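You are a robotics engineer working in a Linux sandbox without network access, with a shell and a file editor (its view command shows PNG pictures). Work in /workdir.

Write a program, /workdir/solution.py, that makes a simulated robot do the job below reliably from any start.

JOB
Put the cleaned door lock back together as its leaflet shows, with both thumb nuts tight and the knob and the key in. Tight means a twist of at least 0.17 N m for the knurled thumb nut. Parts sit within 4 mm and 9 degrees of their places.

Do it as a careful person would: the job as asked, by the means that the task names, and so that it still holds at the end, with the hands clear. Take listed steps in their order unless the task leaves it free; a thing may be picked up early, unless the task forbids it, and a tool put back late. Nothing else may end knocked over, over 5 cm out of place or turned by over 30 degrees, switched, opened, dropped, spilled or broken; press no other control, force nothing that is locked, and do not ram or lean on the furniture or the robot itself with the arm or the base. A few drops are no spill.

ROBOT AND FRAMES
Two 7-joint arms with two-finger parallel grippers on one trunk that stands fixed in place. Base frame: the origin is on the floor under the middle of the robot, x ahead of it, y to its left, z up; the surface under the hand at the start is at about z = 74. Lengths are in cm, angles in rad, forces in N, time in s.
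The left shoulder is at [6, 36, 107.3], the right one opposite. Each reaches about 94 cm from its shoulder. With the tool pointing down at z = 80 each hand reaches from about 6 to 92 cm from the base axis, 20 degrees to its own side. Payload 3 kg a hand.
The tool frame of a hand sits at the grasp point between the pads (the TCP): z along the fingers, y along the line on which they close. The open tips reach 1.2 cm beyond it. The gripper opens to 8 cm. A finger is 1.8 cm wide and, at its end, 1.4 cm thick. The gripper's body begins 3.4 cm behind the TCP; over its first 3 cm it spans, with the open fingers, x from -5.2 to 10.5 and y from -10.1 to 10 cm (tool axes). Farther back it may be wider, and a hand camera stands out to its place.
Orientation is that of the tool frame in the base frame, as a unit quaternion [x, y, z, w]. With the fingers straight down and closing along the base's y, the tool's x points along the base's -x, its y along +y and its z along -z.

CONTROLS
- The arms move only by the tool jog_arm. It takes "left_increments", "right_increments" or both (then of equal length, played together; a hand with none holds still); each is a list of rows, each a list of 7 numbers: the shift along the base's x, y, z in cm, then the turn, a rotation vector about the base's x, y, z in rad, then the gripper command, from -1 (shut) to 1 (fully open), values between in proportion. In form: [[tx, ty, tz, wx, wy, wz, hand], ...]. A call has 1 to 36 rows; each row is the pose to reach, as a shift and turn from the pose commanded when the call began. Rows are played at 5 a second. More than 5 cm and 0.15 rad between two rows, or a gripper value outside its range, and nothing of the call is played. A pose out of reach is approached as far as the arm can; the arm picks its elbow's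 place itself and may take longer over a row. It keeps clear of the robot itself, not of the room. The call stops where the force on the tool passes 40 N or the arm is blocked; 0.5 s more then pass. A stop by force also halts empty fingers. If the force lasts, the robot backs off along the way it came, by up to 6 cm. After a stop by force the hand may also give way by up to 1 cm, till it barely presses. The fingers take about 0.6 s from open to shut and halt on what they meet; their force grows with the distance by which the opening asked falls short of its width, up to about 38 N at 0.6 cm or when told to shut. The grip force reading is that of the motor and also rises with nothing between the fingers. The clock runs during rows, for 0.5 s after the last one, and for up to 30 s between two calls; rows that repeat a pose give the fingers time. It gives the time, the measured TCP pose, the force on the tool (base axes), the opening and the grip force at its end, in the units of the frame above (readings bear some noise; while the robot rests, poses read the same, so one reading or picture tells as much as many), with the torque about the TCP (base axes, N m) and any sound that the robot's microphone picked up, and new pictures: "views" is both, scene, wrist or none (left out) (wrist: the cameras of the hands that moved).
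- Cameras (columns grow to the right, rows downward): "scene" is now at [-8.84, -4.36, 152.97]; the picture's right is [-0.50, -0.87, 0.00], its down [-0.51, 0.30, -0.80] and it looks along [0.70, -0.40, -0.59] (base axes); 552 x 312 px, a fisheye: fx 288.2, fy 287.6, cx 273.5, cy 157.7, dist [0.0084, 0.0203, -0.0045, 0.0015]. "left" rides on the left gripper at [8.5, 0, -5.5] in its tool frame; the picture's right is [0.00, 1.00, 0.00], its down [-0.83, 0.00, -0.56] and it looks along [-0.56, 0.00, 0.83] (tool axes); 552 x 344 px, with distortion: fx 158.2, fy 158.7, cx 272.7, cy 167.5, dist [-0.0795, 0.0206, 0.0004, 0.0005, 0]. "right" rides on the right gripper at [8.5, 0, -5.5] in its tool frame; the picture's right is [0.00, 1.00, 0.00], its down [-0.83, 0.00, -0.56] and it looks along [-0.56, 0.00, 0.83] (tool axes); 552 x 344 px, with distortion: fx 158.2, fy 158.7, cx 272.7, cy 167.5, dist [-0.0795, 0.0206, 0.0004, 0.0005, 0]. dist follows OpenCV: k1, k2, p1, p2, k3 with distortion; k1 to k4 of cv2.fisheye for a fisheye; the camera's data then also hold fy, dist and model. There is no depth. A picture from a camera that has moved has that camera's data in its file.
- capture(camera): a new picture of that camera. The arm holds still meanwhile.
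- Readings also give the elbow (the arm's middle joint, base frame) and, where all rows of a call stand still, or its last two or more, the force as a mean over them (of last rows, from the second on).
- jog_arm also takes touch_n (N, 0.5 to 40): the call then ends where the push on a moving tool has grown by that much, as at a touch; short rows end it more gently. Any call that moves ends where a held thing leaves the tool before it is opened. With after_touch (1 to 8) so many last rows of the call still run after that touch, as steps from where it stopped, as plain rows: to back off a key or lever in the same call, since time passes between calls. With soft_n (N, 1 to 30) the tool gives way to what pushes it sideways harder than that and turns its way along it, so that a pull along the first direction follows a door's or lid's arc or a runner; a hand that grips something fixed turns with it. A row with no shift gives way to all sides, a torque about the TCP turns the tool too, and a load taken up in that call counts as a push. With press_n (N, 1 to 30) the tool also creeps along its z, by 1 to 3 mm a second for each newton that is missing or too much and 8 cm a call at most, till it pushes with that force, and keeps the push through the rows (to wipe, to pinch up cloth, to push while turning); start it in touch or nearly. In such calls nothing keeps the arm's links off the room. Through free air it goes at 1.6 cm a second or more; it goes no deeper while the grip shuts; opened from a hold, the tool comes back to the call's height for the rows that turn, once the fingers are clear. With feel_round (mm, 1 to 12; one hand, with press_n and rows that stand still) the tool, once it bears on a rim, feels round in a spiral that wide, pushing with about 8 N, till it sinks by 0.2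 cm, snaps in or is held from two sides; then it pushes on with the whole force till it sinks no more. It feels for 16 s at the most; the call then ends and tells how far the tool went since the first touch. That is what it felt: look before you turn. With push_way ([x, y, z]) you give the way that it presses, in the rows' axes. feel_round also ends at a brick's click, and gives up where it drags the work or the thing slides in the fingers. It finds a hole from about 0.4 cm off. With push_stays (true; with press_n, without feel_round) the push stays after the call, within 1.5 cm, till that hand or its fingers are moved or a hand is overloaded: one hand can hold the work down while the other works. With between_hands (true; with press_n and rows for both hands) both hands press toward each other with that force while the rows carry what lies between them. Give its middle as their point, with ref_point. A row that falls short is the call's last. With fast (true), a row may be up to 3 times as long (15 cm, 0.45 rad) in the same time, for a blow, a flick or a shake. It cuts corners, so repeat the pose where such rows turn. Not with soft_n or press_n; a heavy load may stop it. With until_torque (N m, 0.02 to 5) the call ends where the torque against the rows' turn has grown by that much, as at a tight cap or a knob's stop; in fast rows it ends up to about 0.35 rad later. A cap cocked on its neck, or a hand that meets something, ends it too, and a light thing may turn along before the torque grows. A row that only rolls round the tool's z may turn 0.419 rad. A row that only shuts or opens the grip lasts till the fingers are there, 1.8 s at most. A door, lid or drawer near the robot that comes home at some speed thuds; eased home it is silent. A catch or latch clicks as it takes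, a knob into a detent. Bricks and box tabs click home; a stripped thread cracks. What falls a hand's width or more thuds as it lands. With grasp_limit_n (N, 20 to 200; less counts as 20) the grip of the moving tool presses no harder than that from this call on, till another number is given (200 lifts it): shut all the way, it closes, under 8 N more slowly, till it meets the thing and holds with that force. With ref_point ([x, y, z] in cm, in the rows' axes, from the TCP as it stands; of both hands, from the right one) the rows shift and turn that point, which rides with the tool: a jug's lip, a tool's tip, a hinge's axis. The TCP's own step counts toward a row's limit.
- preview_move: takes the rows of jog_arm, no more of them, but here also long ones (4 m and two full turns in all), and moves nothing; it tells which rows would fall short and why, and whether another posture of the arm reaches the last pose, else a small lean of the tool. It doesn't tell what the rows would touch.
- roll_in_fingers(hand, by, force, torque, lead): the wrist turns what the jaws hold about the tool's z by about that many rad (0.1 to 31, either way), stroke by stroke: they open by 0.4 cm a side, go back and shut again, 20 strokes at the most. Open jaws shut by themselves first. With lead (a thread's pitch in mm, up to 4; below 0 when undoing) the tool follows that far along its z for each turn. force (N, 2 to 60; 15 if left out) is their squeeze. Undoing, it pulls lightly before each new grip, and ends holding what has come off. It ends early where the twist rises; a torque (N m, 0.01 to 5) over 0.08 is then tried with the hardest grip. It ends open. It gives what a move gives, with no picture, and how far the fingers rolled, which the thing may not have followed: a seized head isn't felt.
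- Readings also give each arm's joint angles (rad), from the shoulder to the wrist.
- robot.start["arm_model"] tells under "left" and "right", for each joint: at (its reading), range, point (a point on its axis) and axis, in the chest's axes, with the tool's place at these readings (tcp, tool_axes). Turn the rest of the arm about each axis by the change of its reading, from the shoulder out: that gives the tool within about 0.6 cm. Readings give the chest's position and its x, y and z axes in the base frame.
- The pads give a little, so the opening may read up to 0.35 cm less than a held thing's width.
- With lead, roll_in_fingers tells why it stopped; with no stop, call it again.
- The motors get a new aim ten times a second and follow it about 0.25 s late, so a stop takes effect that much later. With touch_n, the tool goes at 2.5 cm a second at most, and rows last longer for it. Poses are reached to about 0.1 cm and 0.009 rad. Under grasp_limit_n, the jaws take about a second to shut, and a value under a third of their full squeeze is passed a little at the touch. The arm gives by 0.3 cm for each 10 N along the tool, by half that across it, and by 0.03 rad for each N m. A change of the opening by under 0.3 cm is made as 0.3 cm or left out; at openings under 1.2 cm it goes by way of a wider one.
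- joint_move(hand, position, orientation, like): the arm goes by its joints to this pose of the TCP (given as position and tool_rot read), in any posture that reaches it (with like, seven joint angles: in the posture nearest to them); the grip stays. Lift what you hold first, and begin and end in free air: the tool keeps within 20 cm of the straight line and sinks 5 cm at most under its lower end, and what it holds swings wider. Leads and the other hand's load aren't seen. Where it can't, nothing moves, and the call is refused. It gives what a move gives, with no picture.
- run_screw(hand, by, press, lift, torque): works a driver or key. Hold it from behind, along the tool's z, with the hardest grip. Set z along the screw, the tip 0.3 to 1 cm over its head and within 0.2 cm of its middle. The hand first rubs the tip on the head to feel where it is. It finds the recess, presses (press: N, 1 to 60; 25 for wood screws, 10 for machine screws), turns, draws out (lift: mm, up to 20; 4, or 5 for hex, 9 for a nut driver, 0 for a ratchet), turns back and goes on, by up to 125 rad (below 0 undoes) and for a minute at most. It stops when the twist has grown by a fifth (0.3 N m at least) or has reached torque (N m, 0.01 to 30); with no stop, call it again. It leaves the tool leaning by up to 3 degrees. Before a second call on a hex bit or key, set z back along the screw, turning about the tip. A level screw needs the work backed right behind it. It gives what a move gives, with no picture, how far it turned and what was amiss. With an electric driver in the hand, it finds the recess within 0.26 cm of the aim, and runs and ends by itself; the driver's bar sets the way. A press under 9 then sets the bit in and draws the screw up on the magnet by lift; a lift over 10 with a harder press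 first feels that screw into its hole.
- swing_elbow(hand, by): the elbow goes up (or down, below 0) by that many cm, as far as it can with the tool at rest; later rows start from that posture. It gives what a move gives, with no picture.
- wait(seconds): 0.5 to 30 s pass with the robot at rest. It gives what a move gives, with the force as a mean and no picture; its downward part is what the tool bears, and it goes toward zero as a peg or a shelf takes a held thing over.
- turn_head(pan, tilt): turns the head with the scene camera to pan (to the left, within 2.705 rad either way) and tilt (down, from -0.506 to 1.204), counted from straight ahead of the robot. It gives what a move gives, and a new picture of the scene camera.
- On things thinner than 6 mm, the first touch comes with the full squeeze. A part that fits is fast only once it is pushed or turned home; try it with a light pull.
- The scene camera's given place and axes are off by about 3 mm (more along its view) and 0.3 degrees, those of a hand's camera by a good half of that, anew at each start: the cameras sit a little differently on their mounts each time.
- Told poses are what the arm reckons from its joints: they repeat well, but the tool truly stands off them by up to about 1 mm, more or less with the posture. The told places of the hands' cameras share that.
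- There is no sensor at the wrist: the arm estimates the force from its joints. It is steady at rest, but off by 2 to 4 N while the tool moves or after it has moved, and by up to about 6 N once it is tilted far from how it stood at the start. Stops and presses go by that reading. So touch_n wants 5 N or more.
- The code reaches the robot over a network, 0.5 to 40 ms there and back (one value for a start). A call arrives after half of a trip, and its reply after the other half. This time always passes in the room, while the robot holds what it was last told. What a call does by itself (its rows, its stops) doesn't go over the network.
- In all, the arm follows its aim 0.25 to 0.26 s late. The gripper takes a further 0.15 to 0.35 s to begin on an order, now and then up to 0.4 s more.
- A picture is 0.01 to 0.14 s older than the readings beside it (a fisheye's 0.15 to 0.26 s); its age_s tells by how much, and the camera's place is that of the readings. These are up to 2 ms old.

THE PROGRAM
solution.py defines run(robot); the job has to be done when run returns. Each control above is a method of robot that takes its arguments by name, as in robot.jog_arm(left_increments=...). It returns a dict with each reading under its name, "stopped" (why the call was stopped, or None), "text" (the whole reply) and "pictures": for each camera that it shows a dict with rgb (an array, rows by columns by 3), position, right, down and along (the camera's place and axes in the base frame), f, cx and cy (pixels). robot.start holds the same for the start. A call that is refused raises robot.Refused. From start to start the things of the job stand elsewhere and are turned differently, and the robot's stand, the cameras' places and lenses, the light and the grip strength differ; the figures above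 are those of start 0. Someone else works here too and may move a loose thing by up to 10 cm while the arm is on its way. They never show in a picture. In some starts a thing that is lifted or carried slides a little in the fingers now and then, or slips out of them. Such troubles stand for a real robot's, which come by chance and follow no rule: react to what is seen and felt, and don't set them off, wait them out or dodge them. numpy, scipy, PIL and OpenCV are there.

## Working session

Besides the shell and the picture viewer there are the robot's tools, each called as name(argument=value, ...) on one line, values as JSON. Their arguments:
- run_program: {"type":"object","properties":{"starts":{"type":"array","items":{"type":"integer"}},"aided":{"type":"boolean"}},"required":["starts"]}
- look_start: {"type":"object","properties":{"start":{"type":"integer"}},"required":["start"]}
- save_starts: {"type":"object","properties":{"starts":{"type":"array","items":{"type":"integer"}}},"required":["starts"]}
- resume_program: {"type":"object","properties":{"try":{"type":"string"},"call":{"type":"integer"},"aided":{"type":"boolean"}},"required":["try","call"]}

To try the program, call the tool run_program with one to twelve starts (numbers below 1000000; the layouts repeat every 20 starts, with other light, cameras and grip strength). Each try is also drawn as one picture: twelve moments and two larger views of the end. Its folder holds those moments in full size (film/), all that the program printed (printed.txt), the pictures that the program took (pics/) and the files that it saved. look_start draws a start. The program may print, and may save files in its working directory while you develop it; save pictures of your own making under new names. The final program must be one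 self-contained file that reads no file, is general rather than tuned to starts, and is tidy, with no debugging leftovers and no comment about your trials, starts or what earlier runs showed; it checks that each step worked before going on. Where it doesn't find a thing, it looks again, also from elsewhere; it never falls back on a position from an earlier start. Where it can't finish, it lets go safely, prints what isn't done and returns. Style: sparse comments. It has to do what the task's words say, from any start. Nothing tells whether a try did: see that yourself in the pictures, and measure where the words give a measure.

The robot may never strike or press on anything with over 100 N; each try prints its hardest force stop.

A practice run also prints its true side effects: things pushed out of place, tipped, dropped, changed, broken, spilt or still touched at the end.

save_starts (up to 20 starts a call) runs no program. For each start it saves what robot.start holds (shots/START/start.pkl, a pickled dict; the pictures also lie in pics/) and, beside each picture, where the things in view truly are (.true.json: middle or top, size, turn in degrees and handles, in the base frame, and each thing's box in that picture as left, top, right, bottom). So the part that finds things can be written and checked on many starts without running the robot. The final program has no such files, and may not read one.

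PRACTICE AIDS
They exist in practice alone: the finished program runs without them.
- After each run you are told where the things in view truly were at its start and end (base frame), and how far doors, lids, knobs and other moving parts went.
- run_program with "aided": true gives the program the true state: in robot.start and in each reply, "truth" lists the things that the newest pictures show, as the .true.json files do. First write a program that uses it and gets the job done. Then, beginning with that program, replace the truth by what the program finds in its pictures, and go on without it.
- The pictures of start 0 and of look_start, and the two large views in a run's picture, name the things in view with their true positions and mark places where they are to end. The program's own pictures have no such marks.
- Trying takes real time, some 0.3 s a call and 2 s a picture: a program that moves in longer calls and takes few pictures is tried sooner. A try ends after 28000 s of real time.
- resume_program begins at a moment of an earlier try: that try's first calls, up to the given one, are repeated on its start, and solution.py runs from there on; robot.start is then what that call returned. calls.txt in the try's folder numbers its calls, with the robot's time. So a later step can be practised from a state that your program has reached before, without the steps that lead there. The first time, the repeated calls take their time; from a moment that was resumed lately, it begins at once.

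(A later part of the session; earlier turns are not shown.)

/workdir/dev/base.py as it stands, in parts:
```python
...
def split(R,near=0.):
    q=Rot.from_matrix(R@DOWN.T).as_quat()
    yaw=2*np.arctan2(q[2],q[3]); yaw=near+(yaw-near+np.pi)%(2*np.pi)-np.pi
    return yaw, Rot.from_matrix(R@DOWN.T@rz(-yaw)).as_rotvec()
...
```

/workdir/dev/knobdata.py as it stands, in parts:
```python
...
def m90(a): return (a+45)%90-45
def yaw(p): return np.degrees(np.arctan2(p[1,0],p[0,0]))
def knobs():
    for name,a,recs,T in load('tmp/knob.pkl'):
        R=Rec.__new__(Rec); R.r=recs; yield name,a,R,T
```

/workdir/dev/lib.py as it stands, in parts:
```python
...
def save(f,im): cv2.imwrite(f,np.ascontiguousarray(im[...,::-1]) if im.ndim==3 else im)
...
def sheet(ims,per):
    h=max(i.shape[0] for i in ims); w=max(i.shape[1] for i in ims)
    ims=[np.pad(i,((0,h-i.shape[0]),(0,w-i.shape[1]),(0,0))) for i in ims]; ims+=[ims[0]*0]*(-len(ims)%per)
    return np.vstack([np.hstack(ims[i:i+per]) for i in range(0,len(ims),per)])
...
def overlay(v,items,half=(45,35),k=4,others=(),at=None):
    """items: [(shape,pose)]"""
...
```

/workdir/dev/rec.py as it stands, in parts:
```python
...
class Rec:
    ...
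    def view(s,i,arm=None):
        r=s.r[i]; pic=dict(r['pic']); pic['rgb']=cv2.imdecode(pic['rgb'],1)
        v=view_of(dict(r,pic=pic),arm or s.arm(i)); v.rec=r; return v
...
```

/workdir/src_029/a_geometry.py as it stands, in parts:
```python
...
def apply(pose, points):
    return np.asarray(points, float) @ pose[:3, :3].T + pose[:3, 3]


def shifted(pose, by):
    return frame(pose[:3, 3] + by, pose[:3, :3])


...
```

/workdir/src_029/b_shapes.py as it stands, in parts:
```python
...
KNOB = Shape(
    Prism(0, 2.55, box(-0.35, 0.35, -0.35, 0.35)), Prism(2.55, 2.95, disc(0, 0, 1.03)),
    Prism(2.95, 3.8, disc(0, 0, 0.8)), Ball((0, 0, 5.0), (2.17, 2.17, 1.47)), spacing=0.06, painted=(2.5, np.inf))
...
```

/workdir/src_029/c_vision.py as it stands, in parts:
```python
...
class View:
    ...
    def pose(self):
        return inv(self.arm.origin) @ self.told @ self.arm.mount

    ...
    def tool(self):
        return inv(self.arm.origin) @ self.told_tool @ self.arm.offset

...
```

```bash
cd /workdir; cat src/b_shapes.py src/c_vision.py src/e_parts.py
```

```text
# The lock's frame lies under the middle of the case, with the bolts' heads toward -x and the latch at +y.
# The board's frame is the same while the case stands where it was found.
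FLOOR, SEAT, LEDGE, RIM, STUD_TOP = 0.3, 0.4, 2.0, 2.3, 3.0
STUDS = ((-5.0, 0.7), (5.4, -2.4))
PIN, HUB, KEYHOLE = (0.7, -1.6), (2.2, 2.4), (-1.4, -3.8)
TABLE, TALLEST, HOME = -0.9, 7.2, np.eye(4)
KNOB_HOLDER, KEY_HOLDER = (14.8, 3.2), (22.6, 3.2)
BRASS_REST, COPPER_REST, COVER_REST = (15, -6), (15, -12), (-18, 6.5)

CASE = Shape(
    Prism(0, FLOOR, box(-7.5, 7.5, -5, 5)),
    Prism(FLOOR, RIM, np.array([(-7.5, -3.0), (-7.5, -5), (7.5, -5), (7.5, 5), (-7.5, 5), (-7.5, 3.4), (-7.15, 3.4),
                                (-7.15, 4.65), (7.15, 4.65), (7.15, -4.65), (-7.15, -4.65), (-7.15, -3.0)])),
    Prism(FLOOR, RIM, box(-7.5, -7.15, -0.2, 1.4)),
    *[Prism(FLOOR, LEDGE, box(6.58, 7.15, 4.05, 4.65) * signs) for signs in itertools.product((1, -1), (1, -1))],
    *[Prism(FLOOR, LEDGE, disc(*stud, 0.47)) for stud in STUDS],
    *[Prism(LEDGE, STUD_TOP - 0.1, disc(*stud, 0.29)) for stud in STUDS],
    Prism(FLOOR, 1.75, disc(*PIN, 0.27)),
    Prism(FLOOR, 0.43, disc(*HUB, 1.1), disc(*HUB, 0.9)),
    Prism(FLOOR, 0.4, disc(*KEYHOLE, 0.6), disc(*KEYHOLE, 0.42)),
    *[Prism(FLOOR, 0.7, box(-4.6, -4.1, 2.4 + 0.48 * s, 2.4 + 0.82 * s)) for s in (1, -1)],
    *[Prism(FLOOR, 0.55, box(4.9, 6.6, 2.4 + 0.63 * s, 2.4 + 0.92 * s)) for s in (1, -1)],
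    spacing=0.12, cell=0.05)
DEAD_BOLT = Shape(
    Prism(0, 1.55, box(-5.5, -2.2, -1.28, 1.28)),
    Prism(0, 0.3, box(-2.2, 5.47, -1.1, 1.1), box(2.88, 4.72, -0.36, 0.36)),
    Prism(0.3, 1.23, disc(0.67, 0, 0.25)), spacing=0.1)
LEVER = Shape(Prism(
    0, 0.35, mirrored((-2.9, 1.0), (-2.82, 1.19), (-2.62, 1.28), (0.45, 1.28), (2.28, 0.83), (2.62, 0.62), (2.86, 0.2)),
    disc(1.98, 0, 0.33),
    mirrored((-2.1, 0.57), (-1.32, 0.57), (-1.32, 0.28), (-0.82, 0.28), (-0.82, 0.57), (-0.05, 0.57))))
LATCH = Shape(
    Prism(0, 1.55, np.array([(-6.4, -0.88), (-6.4, -0.35), (-5.33, 0.88), (-3.67, 0.88), (-3.67, -0.88)])),
    Prism(0, 1.07, box(-3.67, 1.77, -0.4, 0.4)),
    Prism(0, 0.82, box(1.77, 6.38, -2.02, 2.02), box(2.2, 5.83, -1.59, 1.59)), spacing=0.1)
BOLTS = (DEAD_BOLT, LATCH)
FOLLOWER = Shape(
    Prism(0, 1.58, disc(0, 0, 0.82), box(-0.4, 0.4, -0.4, 0.4)),
    *[Prism(0.38, 0.92, box(-0.25, 0.25, 0.7 * s, 1.35 * s)) for s in (1, -1)], spacing=0.06)
SPRING = Shape(Prism(-1.5, 1.5, disc(0, 0.6, 0.58), axis=0), spacing=0.06)
COVER = Shape(
    Prism(0, 0.28, box(-7.04, 7.04, -4.53, 4.53), *[disc(*stud, 0.33) for stud in STUDS], disc(*HUB, 0.57),
          disc(*KEYHOLE, 0.38), box(-2.68, -1.7, KEYHOLE[1] - 0.22, KEYHOLE[1] + 0.22)),
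    Prism(0.28, 1.4, disc(*HUB, 1.39), disc(*HUB, 0.57)), spacing=0.12, cell=0.05)
NUT = Shape(Prism(0, 0.5, disc(0, 0, 0.81), disc(0, 0, 0.28)), Prism(0.5, 1.3, disc(0, 0, 1.19), disc(0, 0, 0.28)),
            spacing=0.06)
BOW = 5.6 * Z
KEY = Shape(
    Prism(0, 4.6, disc(0, 0, 0.28)),
    Prism(-0.22, 0.22, disc(0, BOW[2], 1.2), disc(0, BOW[2], 0.72), axis=1),
    Prism(-0.12, 0.12, box(-1.2, -0.2, 0.3, 1.2), axis=1), spacing=0.06)
KNOB = Shape(
    Prism(0, 2.55, box(-0.35, 0.35, -0.35, 0.35)), Prism(2.55, 2.95, disc(0, 0, 1.03)),
    Prism(2.95, 3.8, disc(0, 0, 0.8)), Ball((0, 0, 5.0), (2.17, 2.17, 1.47)), spacing=0.06, painted=(2.5, np.inf))
KNOB_STEM = Shape(*KNOB.solids[:2], spacing=0.05)
KNOB_BLOCK, KEY_BLOCK = box(-2.25, 2.25, -2.25, 2.25) + KNOB_HOLDER, box(-2.65, 1.8, -1.75, 1.75) + KEY_HOLDER
HOLDERS = Shape(
    Prism(0, 3.0, KNOB_BLOCK, disc(*KNOB_HOLDER, 0.6)), Prism(0, 2.0, KEY_BLOCK),
    *[Prism(0, 0.95, box(x - 0.4, x + 0.4, -3.5, 3.5) + COVER_REST) for x in (-4, 4)],
    *[Prism(0, 0.95, box(x - 0.38, x + 0.38, -0.9, 0.9) + rest)
      for x in (-1.35, 1.3) for rest in (BRASS_REST, COPPER_REST)],
    spacing=0.12, cell=0.08)
BOARD = Shape(Prism(TABLE, 0, box(-26.5, 26.5, -19.5, 13.5)), spacing=0.16, cell=0.15)


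def ramp(value, low, high):
    return np.clip((value - low) / (high - low), 0, 1)


class View:
    """A picture from a hand's camera, with the state of that hand."""

    def __init__(self, picture, arm):
        self.arm, self.told_tool, self.hand = arm, arm.told, hand_boxes(arm.width)
        self.rgb, self.lens = picture["rgb"], picture["dist"]
        self.focal, self.middle = np.array([picture["f"], picture["fy"]]), np.array([picture["cx"], picture["cy"]])
        axes = Rotation.from_matrix(np.c_[picture["right"], picture["down"], picture["along"]]).as_matrix()
        self.told = frame(picture["position"], axes)

    @property
    def pose(self):
        return inv(self.arm.origin) @ self.told @ self.arm.mount

    @property
    def tool(self):
        return inv(self.arm.origin) @ self.told_tool @ self.arm.offset

    @property
    def eye(self):
        return self.pose[:3, 3]

    def project(self, points):
        local = apply(inv(self.pose), points)
        x, y = (np.clip(local[..., i] / np.maximum(local[..., 2], 1e-3), -3, 3) for i in (0, 1))
        k1, k2, p1, p2, k3 = self.lens
        square = x * x + y * y
        scale = 1 + square * (k1 + square * (k2 + square * k3))
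        return self.middle + self.focal * np.stack([x * scale + 2 * p1 * x * y + p2 * (square + 2 * x * x),
                                                    y * scale + 2 * p2 * x * y + p1 * (square + 2 * y * y)], -1)

    def frames(self, pixels):
        return np.all((pixels > 3) & (pixels < [self.rgb.shape[1] - 4, 0.8 * self.rgb.shape[0]]), -1)

    def behind_fingers(self, points):
        start = apply(inv(self.tool), points)[:, None]
        rays = apply(inv(self.tool), self.eye) - start + 1e-9
        a, b = (self.hand[:6, 0] - 0.05 - start) / rays, (self.hand[:6, 1] + 0.05 - start) / rays
        return np.any(np.maximum(np.minimum(a, b).max(2), 0) < np.maximum(a, b).min(2), 1)

    def sees(self, points, things):
        seen = self.frames(self.project(points)) & ~self.behind_fingers(points)
        for shape, pose in things:
            seen[seen] = ~shape.hides(apply(inv(pose), points[seen]), apply(inv(pose), self.eye))
        return seen

    @cached_property
    def features(self):
        image = np.sqrt(cv2.GaussianBlur(self.rgb.astype(np.float32), (0, 0), 0.5) / 255 + 0.02)
        red, green, blue = (image + self.arm.sharpening * (image - cv2.GaussianBlur(image, (0, 0), 1))).T
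        return np.ascontiguousarray(np.array([(red + green + blue) / 3, 1.5 * (red - green), 1.5 * (green - blue)]).T)

    @cached_property
    def unblocked(self):
        mask = np.ones(self.rgb.shape[:2], np.float32)
        for low, high in self.hand[:6]:
            corners = self.project(apply(self.tool, list(itertools.product(*zip(low - 0.15, high + 0.15)))))
            cv2.fillConvexPoly(mask, cv2.convexHull(np.int32(corners)), 0)
        mask[int(0.8 * len(mask)):] = mask[:2] = mask[:, :2] = mask[:, -2:] = 0
        return mask

    @cached_property
    def colours(self):
        """How much each pixel looks like each material, judged against the wood."""
        red, green, blue = np.log(cv2.GaussianBlur(self.rgb.astype(np.float32), (0, 0), 0.7) + 8).transpose(2, 0, 1)
        tones, wood = np.dstack([red - green, green - blue, green]), np.array([0.15, 0.3, 4.9])
        for width in (0.14, 0.08):
            alike = np.all(np.abs(tones - wood) < [0.7 * width, width, 1.2], 2) & (self.unblocked > 0)
            wood = np.median(tones[alike], 0) if alike.sum() > 500 else wood
        warm, yellow, light = (tones - np.float32(wood)).transpose(2, 0, 1)
        grey, blued = ramp(0.54 * warm - 0.84 * yellow, 0.05, 0.12), ramp(-yellow, 0.36, 0.46)
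        brass = np.minimum(ramp(yellow, 0.12, 0.28), ramp(yellow - 2 * warm, -0.05, 0.15))
        copper, grey = ramp(warm - 0.4 * yellow, 0.14, 0.24), grey * (1 - blued)
        return dict(brass=brass, copper=copper, blue=blued,
                    steel=grey * ramp(light, -1.0, -0.6), black=grey * ramp(-light, 0.2, 0.6),
                    table=ramp(yellow / 3 - warm, 0.09, 0.13) * ramp(warm, -0.38, -0.32) * ramp(-yellow, 0, 0.05),
                    wood=ramp(yellow, -0.13, -0.08) * ramp(warm, -0.1, -0.06) * (1 - brass) * (1 - copper))

    def showing(self, material, shape=None):
        """How much each pixel shows a material and how much it counts. Things far wider than the shape hardly do."""
        shown, counted = self.colours[material] * self.unblocked, self.unblocked
        if shape is not None:
            reach = (np.median(shape.high - shape.low) / 2 + 0.7) * self.focal[0] / max(self.eye[2] - shape.high[2], 5)
            covered = (self.colours["wood"] + self.colours["table"]) * self.unblocked < 0.5
            inner = cv2.distanceTransform(np.uint8(covered), cv2.DIST_L2, 3) > reach
            small = cv2.distanceTransform(np.uint8(~inner), cv2.DIST_L2, 3) > 1.25 * reach + 2
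            shown, counted = shown * small, counted * np.float32(np.where(small | ~covered, 1, 0.3))
        return np.dstack([shown, counted])

    def coils(self, pose, others):
        """How plainly a spring's coils show at a pose, from 0 to 1."""
        points = apply(pose, SPRING.centre + np.outer(np.linspace(-1.1, 1.1, 45), X))
        points += 0.5 * unit(np.cross(np.cross(pose[:3, 0], self.eye - points[0]), pose[:3, 0]))
        light = sample(self.features, self.project(points), cv2.INTER_CUBIC)[:, 0]
        ripple = np.abs(light - ndimage.uniform_filter1d(light, 7)) * self.sees(points, others)
        return ramp(np.median(ripple), 0.006, 0.014)

    def outline(self, shape, pose, others):
        """The points of a shape's edges that this view should show, and the normals to them in the picture."""
        points, tangents = shape.edges(apply(inv(pose), self.eye))
        placed = apply(pose, points)
        along = self.project(apply(pose, points + 0.01 * tangents)) - self.project(placed)
        seen = self.sees(placed, others) & (np.linalg.norm(along, axis=1) > 0.02)
        return points[seen], unit(along[seen])[:, ::-1] * [-1, 1]

    def nearest_edges(self, pixels, normals, reach):
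        """How far along each normal the picture has an edge, and how strong it is, from 0 to 1."""
        steps = np.arange(-reach - 1, reach + 1.01, 0.5)
        spots = pixels[:, None] + steps[:, None] * normals[:, None]
        profile = sum(sample(self.features, spots + side * normals[:, None, ::-1] * [-1, 1], cv2.INTER_CUBIC)
                      for side in (-1, 0, 1)) / 3
        slope = np.linalg.norm(profile[:, 2:] - profile[:, :-2], axis=2)
        before, at, after, steps = slope[:, :-2], slope[:, 1:-1], slope[:, 2:], steps[2:-2]
        merit = ((at >= before) & (at >= after)) * np.minimum(at, 0.08) ** 0.7 * np.exp(-1.4 * (steps / reach) ** 2)
        best = np.arange(len(pixels)), merit.argmax(1)
        offset = steps[best[1]] + 0.25 * (before - after)[best] / np.minimum((before - 2 * at + after)[best], -1e-6)
        found = merit[best] > 0
        return offset * found, np.clip((at[best] - 0.008) / 0.04, 0, 1) * found


def sample(image, pixels, interpolation=cv2.INTER_LINEAR):
    flat = pixels.reshape(-1, 2).astype(np.float32)
    rows = np.resize(flat, (len(flat) // 1000 + 1, 1000, 2))
    values = cv2.remap(image, rows, None, interpolation, borderMode=cv2.BORDER_REPLICATE)
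    return values.reshape(-1, *image.shape[2:])[:len(flat)].reshape(pixels.shape[:-1] + image.shape[2:])


FREE = np.array([3, 3, 3, 1, 1, 1.0])
UPRIGHT = np.array([3, 3, 3, 1e-5, 1e-5, 1])
LEVEL = np.array([3, 3, 1e-5, 1e-5, 1e-5, 1])
MOUNT_PLAY = np.array([0.2, 0.2, 0.2, 0.004, 0.004, 0.004])


def fit(shape, pose, views, play=FREE, axes=np.eye(3), others=(), reaches=(4, 3, 2, 1.5, 1.5), about=None, arm=None):
    """Moves a shape till its edges lie on those in the views; returns its pose and the share of edges that do.

    play is the doubt in the pose, as shifts along and turns about axes through the shape's point about.
    Given an arm, its camera's seat is fitted too.
    """
    basis = np.kron(np.eye(2), axes)
    doubt = np.r_[play, MOUNT_PLAY] if arm else play
    gone, support = np.zeros(len(doubt)), 0.0
    for reach in reaches:
        matches = []
        for view in views:
            points, normals = view.outline(shape, pose, others)
            if len(points):
                pixels = view.project(apply(pose, points))
                offsets, strength = view.nearest_edges(pixels, normals, reach)
                matches.append((view, points, normals, pixels + offsets[:, None] * normals, strength))
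        if not matches:
            return pose, 0.0
        for _ in range(3):
            centre, rows, errors = apply(pose, shape.centre if about is None else about), [], []
            for view, points, normals, targets, _ in matches:
                placed = apply(pose, points)
                pixels = view.project(placed)
                slope = np.sum((view.project(placed + 0.01 * np.eye(3)[:, None]) - pixels) * normals, 2).T / 0.01
                row = np.c_[slope, np.cross(placed - centre, slope)] @ basis
                if arm:
                    own = np.c_[slope, np.cross(placed - view.eye, slope)] @ np.kron(np.eye(2), view.pose[:3, :3])
                    row = np.c_[row, -own]
                rows.append(row * doubt)
                errors.append(np.sum((targets - pixels) * normals, 1))
            rows, errors = np.vstack(rows), np.concatenate(errors)
            strength = np.concatenate([match[4] for match in matches])
            weighted = rows.T * strength ** 2 / (1 + (4 * errors / reach) ** 2)
            step = np.linalg.solve(weighted @ rows + np.eye(len(doubt)), weighted @ errors - gone)
            gone += step
            pose = twisted(pose, basis @ (step * doubt)[:6], centre)
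            if arm:
                arm.mount = arm.mount @ twisted(np.eye(4), (step * doubt)[6:], np.zeros(3))
        support = float(np.mean(strength * np.exp(-(errors / 0.7) ** 2)))
    return pose, support


def calibrate(arm, views, lock, others):
    """From views of the case: how an arm's camera and fingers sit, how soft its pictures are and where the lock is."""
    results = []
    for shift in np.vstack([np.zeros(3), 0.35 * np.eye(3), -0.35 * np.eye(3)]):
        arm.mount = frame(shift)
        results.append((*fit(CASE, lock, views, LEVEL, others=others, reaches=(6, 4, 3, 2), arm=arm), arm.mount))
    seen, _, arm.mount = max(results, key=SCORE)
    seen, support = fit(CASE, seen, views, LEVEL, others=others, reaches=(2, 1.5, 1.5), arm=arm)
    stripes = np.array([(0.88, y, z) for y in (-5.47, -4.97, 4.97, 5.47) for z in np.linspace(-0.4, 0.8, 8)])
    for _ in range(3):
        errors = []
        for view in views:
            pixels = view.project(apply(view.tool, stripes))
            offsets, strength = view.nearest_edges(pixels, np.tile(X[:2], (len(pixels), 1)), 2.5)
            errors.append(np.where(strength > 0.3, offsets, np.nan).reshape(4, -1))
        aside = np.nanmean(np.nanmedian(np.hstack(errors), 1)) * np.linalg.norm(CAMERA) / views[0].focal[0]
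        arm.offset = arm.offset @ frame(Y * aside)
    arm.origin, arm.sharpening = arm.origin @ seen @ inv(lock), float(2 * ramp(-support, -0.6, -0.45))
    return support


def case_guesses(view, span, count, cell=0.25):
    """Poses at which a view from above shows something like the case: a dark rim with light around it."""
    line = np.arange(-span, span, cell)
    grid = np.stack(np.meshgrid(line, line, [RIM / 2], indexing="ij"), -1)[:, :, 0]
    dark = sample(view.showing("black")[..., 0], view.project(grid))
    near = np.stack(np.meshgrid(*[np.arange(-11, 11.1, cell)] * 2, indexing="ij"), -1)
    guesses = []
    for yaw in np.arange(0, np.pi, rad(6)):
        out = (np.abs(near @ turn(Z * yaw)[:2, :2]) - CASE.high[:2]).max(2)
        rim, around = (out < 0) & (out > -0.8), (out > 0.8) & (out < 2)
        response = cv2.filter2D(dark, -1, rim / rim.sum() - around / around.sum())
        for at in np.argwhere((response > 0.3) & (response == ndimage.maximum_filter(response, 25))):
            guesses.append((response[tuple(at)], grid[tuple(at)] * [1, 1, 0], yaw))
    guesses = sorted(guesses, key=lambda guess: -guess[0])[:count]
    return [frame(spot, turn(Z * (yaw + flip))) for _, spot, yaw in guesses for flip in (0, np.pi)]


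GRIP = [("tool", float, (4, 4)), ("holding", float, (4, 4)), ("width", float), ("cost", float)]


def spins(axis, count, about=(0, 0, 0)):
    return [twisted(HOME, np.r_[0, 0, 0, axis * 2 * np.pi * i / count], np.array(about)) for i in range(count)]


def grips_at(points, closings, approaches, widths, depths, costs, aside=0.0, askew=np.eye(3)):
    """Ways to hold a part: the tool's pose in the part's frame as it comes and as it holds, the width and a cost.

    depths tell how far the points lie beyond the TCP; askew is a turn of the tool that shutting the jaws takes out.
    """
    grips = np.recarray(len(closings), GRIP)
    axes = np.stack([np.cross(closings, approaches), closings, approaches], -1)
    offsets = np.outer(aside, X) - np.outer(depths, Z)
    for poses, turned in ((grips.holding, axes), (grips.tool, axes @ askew)):
        poses[:] = HOME
        poses[:, :3, :3], poses[:, :3, 3] = turned, points + (turned @ offsets[..., None])[..., 0]
    grips.width, grips.cost = widths, costs
    return grips


def from_above(point, closing, width, depth, pitches=(0,), turns=2, cost=0.0):
    closings = np.repeat([spin[:3, :3] @ closing for spin in spins(Z, turns)], len(pitches), 0)
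    pitches = np.tile(rad(pitches), turns)
    approaches = Rotation.from_rotvec(closings * pitches[:, None]).apply(-Z)
    return grips_at(point, closings, approaches, width, depth, cost + 4 * np.abs(pitches))


def pinches(points, closings, width, cost=0.0):
    return [(np.array(point, float), closing, width, cost) for point in points for closing in closings]


def around(axis, start):
    return [turn(axis * rad(by)) @ start for by in range(0, 180, 10)]


class Part:
    """A loose part. place is where it belongs and entry the height of its underside when it starts to go in.

    grips are fit for putting it in, and holds are lines through it at whose ends it may be pinched to move it about.
    alike are the turns that leave it the same, stand is a pose that the board offers it, and least is the merit
    that a sighting of it must have.
    """

    def __init__(self, name, shape, material, place, entry, grips, holds=(), alike=(HOME,), stand=None, least=0.68):
        self.name, self.shape, self.material, self.place, self.entry = name, shape, material, frame(place), entry
        self.grips, self.holds, self.alike = np.hstack(grips).view(np.recarray), holds, alike
        self.stand = None if stand is None else frame(stand)
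        self.tall, self.least = bool(shape.high[2] > 3), least
        self.pose, self.merit, self.not_at, self.rolled = None, 0.0, [], 0.0
        self.sure = self.astray = self.fitted = False

    def carrying(self, rng, count=40000):
        """Many grips from above on the part as it lies, some shallow, off the middle or askew."""
        points, closings, widths, costs = (np.array(column) for column in zip(*self.holds))
        up = self.pose[2, :3]
        odds = np.maximum(0.8 - np.abs(closings @ up), 1e-6) ** 2
        chosen = rng.choice(len(odds), count, p=odds / odds.sum())
        closings = closings[chosen] * rng.choice([-1, 1], (count, 1))
        pitches = rng.uniform(-1, 1, (count, 1)) * rng.choice([0.2, 0.95], (count, 1))
        steepest = unit(closings * (closings @ up)[:, None] - up + 1e-9)
        approaches = Rotation.from_rotvec(closings * pitches).apply(steepest)
        depths = rng.uniform(0.3, 1.05, count)
        aside, roll, yaw = (rng.uniform(-1, 1, (count, 3)) * (rng.random((count, 3)) < 0.5) * [0.6, 0.4, 0.25]).T
        costs = (costs[chosen] + 2 * np.maximum(0, depths - 0.6) + 6 * np.maximum(0, depths - 0.9)
                 + 2 * np.abs(aside) + 4 * np.abs(roll) + 5 * np.abs(yaw))
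        askew = Rotation.from_rotvec(np.outer(roll, X) + np.outer(yaw, Z)).as_matrix()
        return grips_at(points[chosen], closings, approaches, widths[chosen], depths, costs, aside, askew)

    def allows(self, grip, opening):
        """Whether the hand keeps clear of the part, both open and, but for the pads, shut."""
        for tool, width in ((grip.tool, opening - 0.25), (grip.holding, grip.width + 0.24)):
            points, boxes = apply(inv(tool), self.shape.skin)[:, None], hand_boxes(width)
            if np.any(np.all((points > boxes[:, 0]) & (points < boxes[:, 1]), 2)):
                return False
        return True

    @property
    def centre(self):
        return apply(self.pose, self.shape.centre)

    def on_stand(self, pose):
        return (self.stand is not None and np.linalg.norm((pose - self.stand)[:3, 3]) < 0.6
                and self.nearest(pose, self.stand)[:3, :3].trace() > 2.9)

    def righted(self, pose):
        return max((pose @ turned for turned in self.alike), key=lambda other: round(other[2, 2], 3))

    def nearest(self, pose, to):
        """Of the poses that look like this one, that which is least turned from another."""
        return max((pose @ turned for turned in self.alike), key=lambda other: np.sum(other[:3, :3] * to[:3, :3]))

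    def apart(self, a, b):
        probes = self.shape.probes[0][:16] + self.shape.centre
        return np.linalg.norm(apply(self.nearest(a, b), probes) - apply(b, probes), axis=1).max()


def lock_parts():
    """The parts, in the leaflet's order."""
    # The dead bolt's head is aimed best into its notch with the camera outside the case.
    dead_bolt = dict(
        grips=[from_above((-4.95, 0, 0.85), way, 2.56, 0.6, turns=1, cost=cost) for way, cost in ((Y, 0), (-Y, 2))],
        holds=pinches([(x, 0, z) for x in (-4.8, -3.8, -2.8) for z in (0.5, 1.1)], [Y], 2.56)
        + pinches([(-1, 0, 0.2), (0.3, 0, 0.2)], [Y], 2.2, 1)
        + pinches([(-3.85, y, 1.15) for y in (-0.7, 0, 0.7)], [X], 3.3, 1)
        + pinches([(-3.4, y, 0.77) for y in (-0.7, 0, 0.7)], [Z], 1.55, 1))
    lever = dict(
        grips=[from_above(point, closing, width, depth, cost=cost + extra)
               for point, closing, width, cost in (((-1.2, 0, 0.17), Y, 2.56, 0), ((0, 0, 0.17), X, 5.76, 1))
               for depth, extra in ((0.95, 0), (1.1, 0.7))],
        holds=pinches([(-2, 0, 0.22), (-1.2, 0, 0.22), (-0.2, 0, 0.22), (-1.2, 0, 0.13)], [Y], 2.56)
        + pinches([(0, 0, 0.22), (0, 0, 0.13)], [X], 5.76, 0.5),
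        alike=spins(X, 2, LEVER.centre))
    latch = dict(
        grips=[from_above((0.1, 0, 0.7), Y, 0.8, 0.85)],
        holds=pinches([(x, 0, z) for x in (-2, -0.7, 0.5) for z in (0.35, 0.7)], [Y], 0.8)
        + pinches([(-4.2, 0, 0.5), (-4.2, 0, 1.1)], [Y], 1.76, 1.5)
        + pinches([(2.3, 0, 0.45)], [Y], 4.04, 1)
        + pinches([(4.07, y, z) for y in (-1.6, 1.6) for z in (0.3, 0.55)], [X], 4.61, 1)
        + pinches([(-0.8, 0, 0.53)], [Z], 1.07, 1))
    follower = dict(
        grips=[from_above((0, 0, 1.32), Y, 1.64, 0.93, turns=24)],
        holds=pinches([(0, 0, 0.25), (0, 0, 0.8), (0, 0, 1.32)], around(Z, X), 1.64)
        + 4 * pinches([(0, 0, 0.7)], [Y], 2.7, 0.5)
        + 2 * pinches([(x, y, 0.79) for x in (-0.35, 0.35) for y in (-0.35, 0.35)], [Z], 1.58, 0.5),
        alike=spins(Z, 2))
    spring = dict(
        grips=[from_above((-0.3, 0, 0.6), Y, 1.16, 0.9)],
        holds=pinches([(x, 0, 0.6) for x in (-0.8, 0, 0.8)], around(X, Y), 1.16)
        + 5 * pinches([(0, 0, 0.6)], [X], 3.0, 1.5),
        alike=[a @ b for a in spins(X, 72, SPRING.centre) for b in spins(Z, 2)], least=0.5)
    # The cover hangs level only if the jaws shut about along the line from its boss to its middle.
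    balanced = [(np.array([*HUB, 0.9]), turn(Z * rad(45 + by)) @ X, 2.78, abs(by) / 10) for by in (0, 10, -10, 20, -20)]
    cover = dict(
        grips=[from_above(point, closing, width, 0.66, cost=cost) for point, closing, width, cost in balanced],
        holds=balanced)
    nut = dict(
        grips=[from_above((0, 0, 0.87), Y, 2.38, 0.6, turns=24)],
        holds=pinches([(0, 0, 0.75), (0, 0, 1.0)], around(Z, X), 2.38)
        + pinches([(x, y, 0.65) for x, y in ((0, 0), (0.5, 0), (-0.5, 0), (0, 0.5), (0, -0.5))], [Z], 1.3, 1),
        alike=spins(Z, 24))
    key = dict(
        grips=[from_above(BOW, Y, 0.44, 0.35, (0, 12, -12))],
        holds=3 * pinches([BOW], [X], 2.4) + 3 * pinches([BOW], [Y], 0.44)
        + pinches([BOW], around(Y, X)[2:5] + around(Y, X)[-4:-1], 2.4, 1)
        + pinches([(0, 0, 3.4), (0, 0, 2.3)], around(Z, X)[::3], 0.56, 1)
        + pinches([(0, 0, 3.4)], [Z], 6.8, 2))
    # At the higher slants the knob's ball hides its spindle from the hand's camera.
    knob = dict(
        grips=[from_above((0, 0, 4.95), Y, 4.4, 0.34, [slant], 24, cost=2.5 * (slant > 12))
               for slant in (0, 12, -12, 24, -24, 36, -36, 48, -48, 60, -60)],
        holds=pinches([(0, 0, 4.95)], around(Z, X), 4.4), alike=spins(Z, 4), least=0.6)
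    return [Part("dead bolt", DEAD_BOLT, "blue", (-3.67, -1.57, SEAT), RIM, **dead_bolt),
            Part("brass lever", LEVER, "brass", (-1.28, -1.6, 0.8), 1.75, stand=(*BRASS_REST, 1), **lever),
            Part("copper lever", LEVER, "copper", (-1.28, -1.6, 1.17), 1.75, stand=(*COPPER_REST, 1), **lever),
            Part("latch", LATCH, "brass", (-2.54, 2.4, SEAT), RIM, **latch),
            Part("follower", FOLLOWER, "brass", (*HUB, SEAT), 1.25, **follower),
            Part("spring", SPRING, "steel", (5.5, 2.4, SEAT), 1.25, **spring),
            Part("cover", COVER, "black", (0, 0, 2.08), STUD_TOP, stand=(*COVER_REST, 1), **cover),
            Part("first nut", NUT, "steel", (*STUDS[0], 2.36), STUD_TOP, **nut),
            Part("second nut", NUT, "steel", (*STUDS[1], 2.36), STUD_TOP, **nut),
            Part("key", KEY, "steel", (*KEYHOLE, SEAT), 2.35, stand=(*KEY_HOLDER, 0), **key),
            Part("knob", KNOB, "brass", (*HUB, 0.85), 3.4, stand=(*KNOB_HOLDER, 0.3), **knob)]
```

```bash
cd /workdir; cat dev/knobdata.py dev/t_knob.py dev/t_knob2.py dev/rec.py; python dev/t_knob.py | tail -70
```

```text
from rec import *
def m90(a): return (a+45)%90-45
def yaw(p): return np.degrees(np.arctan2(p[1,0],p[0,0]))
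def knobs():
    for name,a,recs,T in load('tmp/knob.pkl'):
        R=Rec.__new__(Rec); R.r=recs; yield name,a,R,T
from rec import *
def m90(a): return (a+45)%90-45
def yaw(p): return np.degrees(np.arctan2(p[1,0],p[0,0]))
D=[]
for f in sorted(g for r in sys.argv[1].split(',') for g in glob.glob(f'runs/{r}*/rec.pkl')):
    R=Rec(f.split('/')[1]); H=[i for i,r in enumerate(R.r) if r['held']=='knob' and 'check_hold' in r['tag']]
    if not H or not R.r[-1]['parts'][-1][0] is not None: continue
    last=H[-1]; a=last
    while a-1 in H: a-=1
    if not R.r[last]['parts'][7][1]: continue
    def T(i,n):
        t=[t for t in R.r[i]['truth'] if n in t['name'] and 'size' in t]; return (t[0]['yaw']+90-yaw(R.r[i]['origin'])-90 if t else np.nan), (t[0].get('tilt',0) if t else 0)
    o=f"{f[5:8]}/{f.split('start')[1].split('/')[0]:4}"
    g=a-1; o+=f" insp {m90(yaw(R.r[g]['parts'][-1][0])-T(g,'knob')[0]):4.0f} hand"
    for i in range(a,last+1):
        v=R.view(i); o+=f" {m90(yaw(v.tool@R.r[i]['in_hand'])-T(i,'knob')[0]):3.0f}"
    v=R.view(a); rel=inv(v.tool)@v.tool@R.r[a]['in_hand']
    cam=np.degrees(np.arctan2(*(v.eye-(v.tool@rel)[:3,3])[1::-1]))
    o+=f" | seen at {m90(T(a,'knob')[0]-cam):3.0f} lean {np.degrees(angle(v.tool[:3,2],-Z)):2.0f} | before: knob {m90(T(last,'knob')[0]-T(last,'cover')[0]):3.0f}"
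    fo=[m90(T(i,'follower')[0]-T(i,'cover')[0]) for i in range(a-25,last+1)]; fo=[x for x in fo if x==x]
    o+=f" fol {fo[-1] if fo else np.nan:3.0f} est {m90(yaw(R.r[last]['parts'][4][0])-yaw(R.r[last]['lock'])):3.0f}"
    e=len(R.r)-1; fo=[x for x in (m90(T(i,'follower')[0]-T(i,'cover')[0]) for i in range(last+1,e+1)) if x==x]
    o+=f" | after: knob {m90(T(e,'knob')[0]-T(e,'cover')[0]):3.0f} fol {fo[-1] if fo else np.nan:3.0f}  v{a}"
    print(o,flush=True)
    keep=list(range(a-4,last+1)); D.append((f[5:].split('/')[0],a-keep[0],[R.r[i] for i in keep],[T(i,'knob') for i in keep]))
pickle.dump(D,open('tmp/knob.pkl','wb'))
from knobdata import *
ims=[]
for name,a,R,T in list(knobs()):
    if name[-2:] not in ('65','74','92','95','67','91','89','41','33'): continue
    for i in range(a+2):
        v=R.view(i); pose=R.r[a-1]['parts'][-1][0] if i<a else v.tool@R.r[i]['in_hand']
        im=overlay(v,[(KNOB,shifted(pose,99*Z))],(18,16),6,at=apply(pose,1.3*Z)); 
        cam=np.degrees(np.arctan2(*(v.eye-pose[:3,3])[1::-1])); cv2.putText(im,f"{name[-3:]} {m90(T[i][0]-cam):.0f} e{m90(yaw(pose)-cam):.0f}",(3,14),0,.5,(255,255,255)); ims.append(im)
save('tmp/o.png',sheet(ims,6))
ims=[cv2.imread(f'/workdir/runs/029_start176/pics/{n}_right.png')[:280,100:450] for n in (401,403,406)]
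ims+=[cv2.resize(cv2.imread(f'/workdir/runs/029_start166/pics/{n}_right.png')[130:270,185:360],None,fx=2,fy=2,interpolation=cv2.INTER_CUBIC) for n in (518,522,524)]
cv2.imwrite('tmp/o2.png',np.vstack([np.hstack(ims[:3]),np.hstack(ims[3:])]))
import sys,time; sys.path.insert(0,'dev')
from lib import *
class Rec:
    def __init__(s,name):
        s.dir=sorted(glob.glob(f'runs/*{name}*'))[-1]; s.d=load(s.dir+'/rec.pkl'); s.r=s.d['views']
    def arm(s,i):
        a=FakeArm(s.r[i]['side']); a.origin,a.mount=s.r[i]['origin'],s.r[i]['mount']; a.offset=s.r[i].get('offset',np.eye(4)); a.sharpening=s.r[i].get('sharpening',0.); return a
    def recal(s):
        ii=[i for i in s.find('calibrate') if s.r[i]['side']=='right'][:6]; a=s.arm(ii[-1]+1); a.offset=np.eye(4); a.sharpening=0.; a.support=calibrate(a,[s.view(i,a) for i in ii],HOME,[]); return a
    def true(s,i,a,name):
        return [(apply(inv(a.origin),t['centre']),t.get('yaw',0)+90) for t in s.r[i]['truth'] if name in t['name'] and 'size' in t]
    def view(s,i,arm=None):
        r=s.r[i]; pic=dict(r['pic']); pic['rgb']=cv2.imdecode(pic['rgb'],1)
        v=view_of(dict(r,pic=pic),arm or s.arm(i)); v.rec=r; return v
    def views(s,ii,at=None):
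        a=s.arm(ii[-1] if at is None else at); return [s.view(i,a) for i in ii]
    def scene(s,i):
        S=Scene()
        for p,(pose,f) in zip(S.parts,s.r[i]['parts']): p.pose,p.fitted=pose,f
        if 'lock' in s.r[i]: S.lock=s.r[i]['lock']
        S.mark_surroundings(np.unpackbits(s.d['around'])[:np.prod(Heights.SIZE)].reshape(Heights.SIZE)>0)
        return S
    def find(s,tag): return [i for i,r in enumerate(s.r) if tag in r['tag']]
def part(S,n): return [p for p in S.parts if p.name.startswith(n)][0]
def robot_stub(n=0):
    class R: start=load(f'shots/{n}/start.pkl'); Refused=Exception
    return R
def bright(im): return (255*(im/255.)**.75).astype(np.uint8)Traceback (most recent call last):
  File "/workdir/dev/t_knob.py", line 5, in <module>
    for f in sorted(g for r in sys.argv[1].split(',') for g in glob.glob(f'runs/{r}*/rec.pkl')):
                               ~~~~~~~~^^^
IndexError: list index out of range
```

```bash
cd /workdir; cat > dev/t_k3.py <<'E'
from knobdata import *
ims=[]
K=list(knobs()); print(len(K))
for name,a,R,T in K:
    print(name,a,len(R.r),[round(m90(t[0])) if t[0]==t[0] else None for t in T[a:]],[round(t[1]) for t in T[a:]])
E
python dev/t_k3.py; cat dev/lib.py | head -80; ls runs/029_start176/pics | tail -3
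```

```text
24
024_start63 4 16 [44, 39, 39, -39, 43, 43, -45, 43, 43, 44, -45, -45] [71, 2, 2, 72, 5, 5, 67, 1, 0, 66, 21, 21]
024_start64 4 7 [-25, -1, -1] [1, 1, 1]
024_start65 4 7 [0, -16, -16] [0, 2, 2]
024_start66 4 7 [12, -6, -6] [71, 1, 1]
024_start67 4 7 [3, 11, 11] [0, 2, 2]
024_start73 4 7 [11, 2, 2] [0, 1, 1]
024_start74 4 7 [-6, -18, -18] [1, 3, 3]
024_start79 4 7 [-27, 2, 2] [1, 1, 1]
025_start80 4 7 [37, -15, -15] [72, 1, 1]
025_start81 4 7 [-20, -3, -3] [1, 2, 2]
025_start88 4 7 [38, -7, -7] [72, 1, 1]
025_start89 4 7 [-39, -1, -1] [0, 0, 0]
025_start90 4 7 [-28, -9, -9] [0, 0, 0]
025_start91 4 7 [5, 3, 3] [2, 2, 2]
025_start92 4 7 [0, -17, -17] [0, 0, 0]
025_start95 4 7 [3, -20, -19] [0, 0, 0]
028_start131 4 7 [5, -2, -2] [2, 2, 2]
028_start133 4 7 [12, -4, -4] [0, 0, 0]
028_start137 4 7 [26, 4, 4] [0, 1, 1]
028_start138 4 7 [0, -5, -5] [1, 1, 1]
028_start139 4 7 [-7, -2, -2] [72, 5, 4]
028_start141 4 7 [-19, 8, 8] [0, 0, 0]
028_start145 4 7 [-2, -3, -3] [0, 0, 0]
028_start148 4 7 [-39, -9, -9] [72, 2, 2]
import glob,os
_d=os.path.dirname(os.path.abspath(__file__))
for _f in sorted(glob.glob(_d+'/../src/*.py')): exec(compile(open(_f).read(),_f,'exec'))
import pickle
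def load(f): return pickle.load(open(f,'rb'))
def save(f,im): cv2.imwrite(f,np.ascontiguousarray(im[...,::-1]) if im.ndim==3 else im)
def up(im,k): return cv2.resize(im,None,fx=k,fy=k,interpolation=cv2.INTER_CUBIC)
def sheet(ims,per):
    h=max(i.shape[0] for i in ims); w=max(i.shape[1] for i in ims)
    ims=[np.pad(i,((0,h-i.shape[0]),(0,w-i.shape[1]),(0,0))) for i in ims]; ims+=[ims[0]*0]*(-len(ims)%per)
    return np.vstack([np.hstack(ims[i:i+per]) for i in range(0,len(ims),per)])
np.set_printoptions(precision=3,suppress=True,linewidth=160)
class FakeArm:
    def __init__(s,side='right'): s.mount=np.eye(4); s.offset=np.eye(4); s.sharpening=0.; s.side=side; s.origin=np.eye(4)
def view_of(rec,arm):
    arm.told=rec['pose'] if 'pose' in rec else frame(rec['p'],rec['R']); arm.width=rec['w']
    v=View(rec['pic'],arm); v.truth=rec.get('truth'); return v
def overlay(v,items,half=(45,35),k=4,others=(),at=None):
    """items: [(shape,pose)]"""
    m=np.round(v.project(apply(items[0][1],items[0][0].centre) if at is None else at)); m=np.clip(m,0,[551,343])
    im=up(cv2.getRectSubPix(v.rgb,(2*half[0],2*half[1]),(m[0]+.5,m[1]+.5)),k); im=(255*(im/255.)**.75).astype(np.uint8)
    for (shape,pose),c in zip(items,[(255,0,0),(0,255,255),(255,0,255),(0,255,0)]*5):
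        pts,_=v.outline(shape,pose,[o for o in list(others)+list(items) if o[1] is not pose])
        for p in v.project(apply(pose,pts))[::2]:
            cv2.circle(im,tuple(np.int32(((p-m-.5+np.array(half))*k-.5+k/2-k/2)*16)),9,c,-1,cv2.LINE_AA,4)
    return im
def show(pose):
    z=pose[:3,2]; return f"{pose[:3,3]} yaw {np.degrees(np.arctan2(pose[1,0],pose[0,0])):.1f} tilt {np.degrees(angle(z,Z)):.1f}"
def bright(im): return (255*(im/255.)**.75).astype(np.uint8)
706_right.png
708_right.json
708_right.png
```

```bash
cd /workdir; python - <<'E'
import cv2,numpy as np,glob
fs=sorted(glob.glob('runs/029_start176/pics/*_right.png'))
sel=[f for f in fs if 392<=int(f.split('/')[-1].split('_')[0])<=425]
print([f.split('/')[-1] for f in sel])
ims=[]
for f in sel[:16]:
    im=cv2.imread(f)[:280,76:476].copy(); cv2.putText(im,f.split('/')[-1],(3,14),0,.5,(255,255,255)); ims.append(im)
while len(ims)%4: ims.append(ims[-1]*0)
cv2.imwrite('tmp/o.png',np.vstack([np.hstack(ims[i:i+4]) for i in range(0,len(ims),4)]))
E
```

```text
['399_right.png', '401_right.png', '403_right.png', '406_right.png', '408_right.png', '410_right.png', '413_right.png', '418_right.png', '421_right.png', '423_right.png']
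```

View /workdir/tmp/o.png

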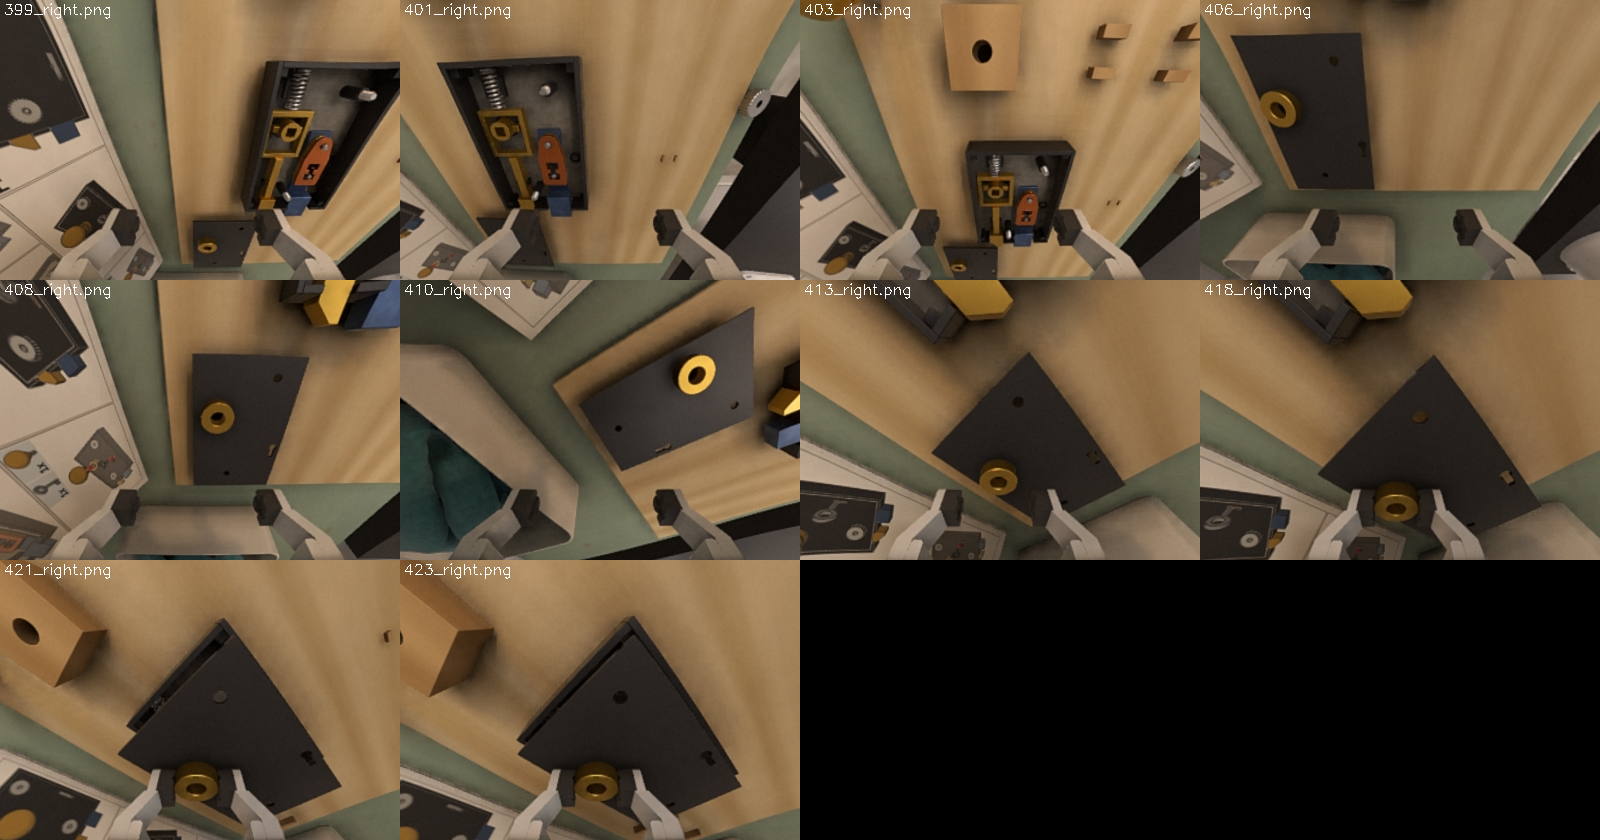

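```bash
cd /workdir; cat > dev/t_k3.py <<'E'
from knobdata import *
ims=[]
for name,a,R,T in list(knobs())[1:13]:
    for i in range(a,a+3):
        v=R.view(i); pose=v.tool@R.r[i]['in_hand']
        im=overlay(v,[(KNOB,shifted(pose,99*Z))],(14,14),9,at=apply(pose,0.7*Z)); 
        cam=np.degrees(np.arctan2(*(v.eye-pose[:3,3])[1::-1])); cv2.putText(im,f"{name[-3:]} {m90(T[i][0]-cam):.0f} e{m90(yaw(pose)-cam):.0f}",(3,14),0,.5,(255,255,255)); ims.append(im)
save('tmp/o.png',sheet(ims,6))
E
python dev/t_k3.py
```

```text
(no output)
```

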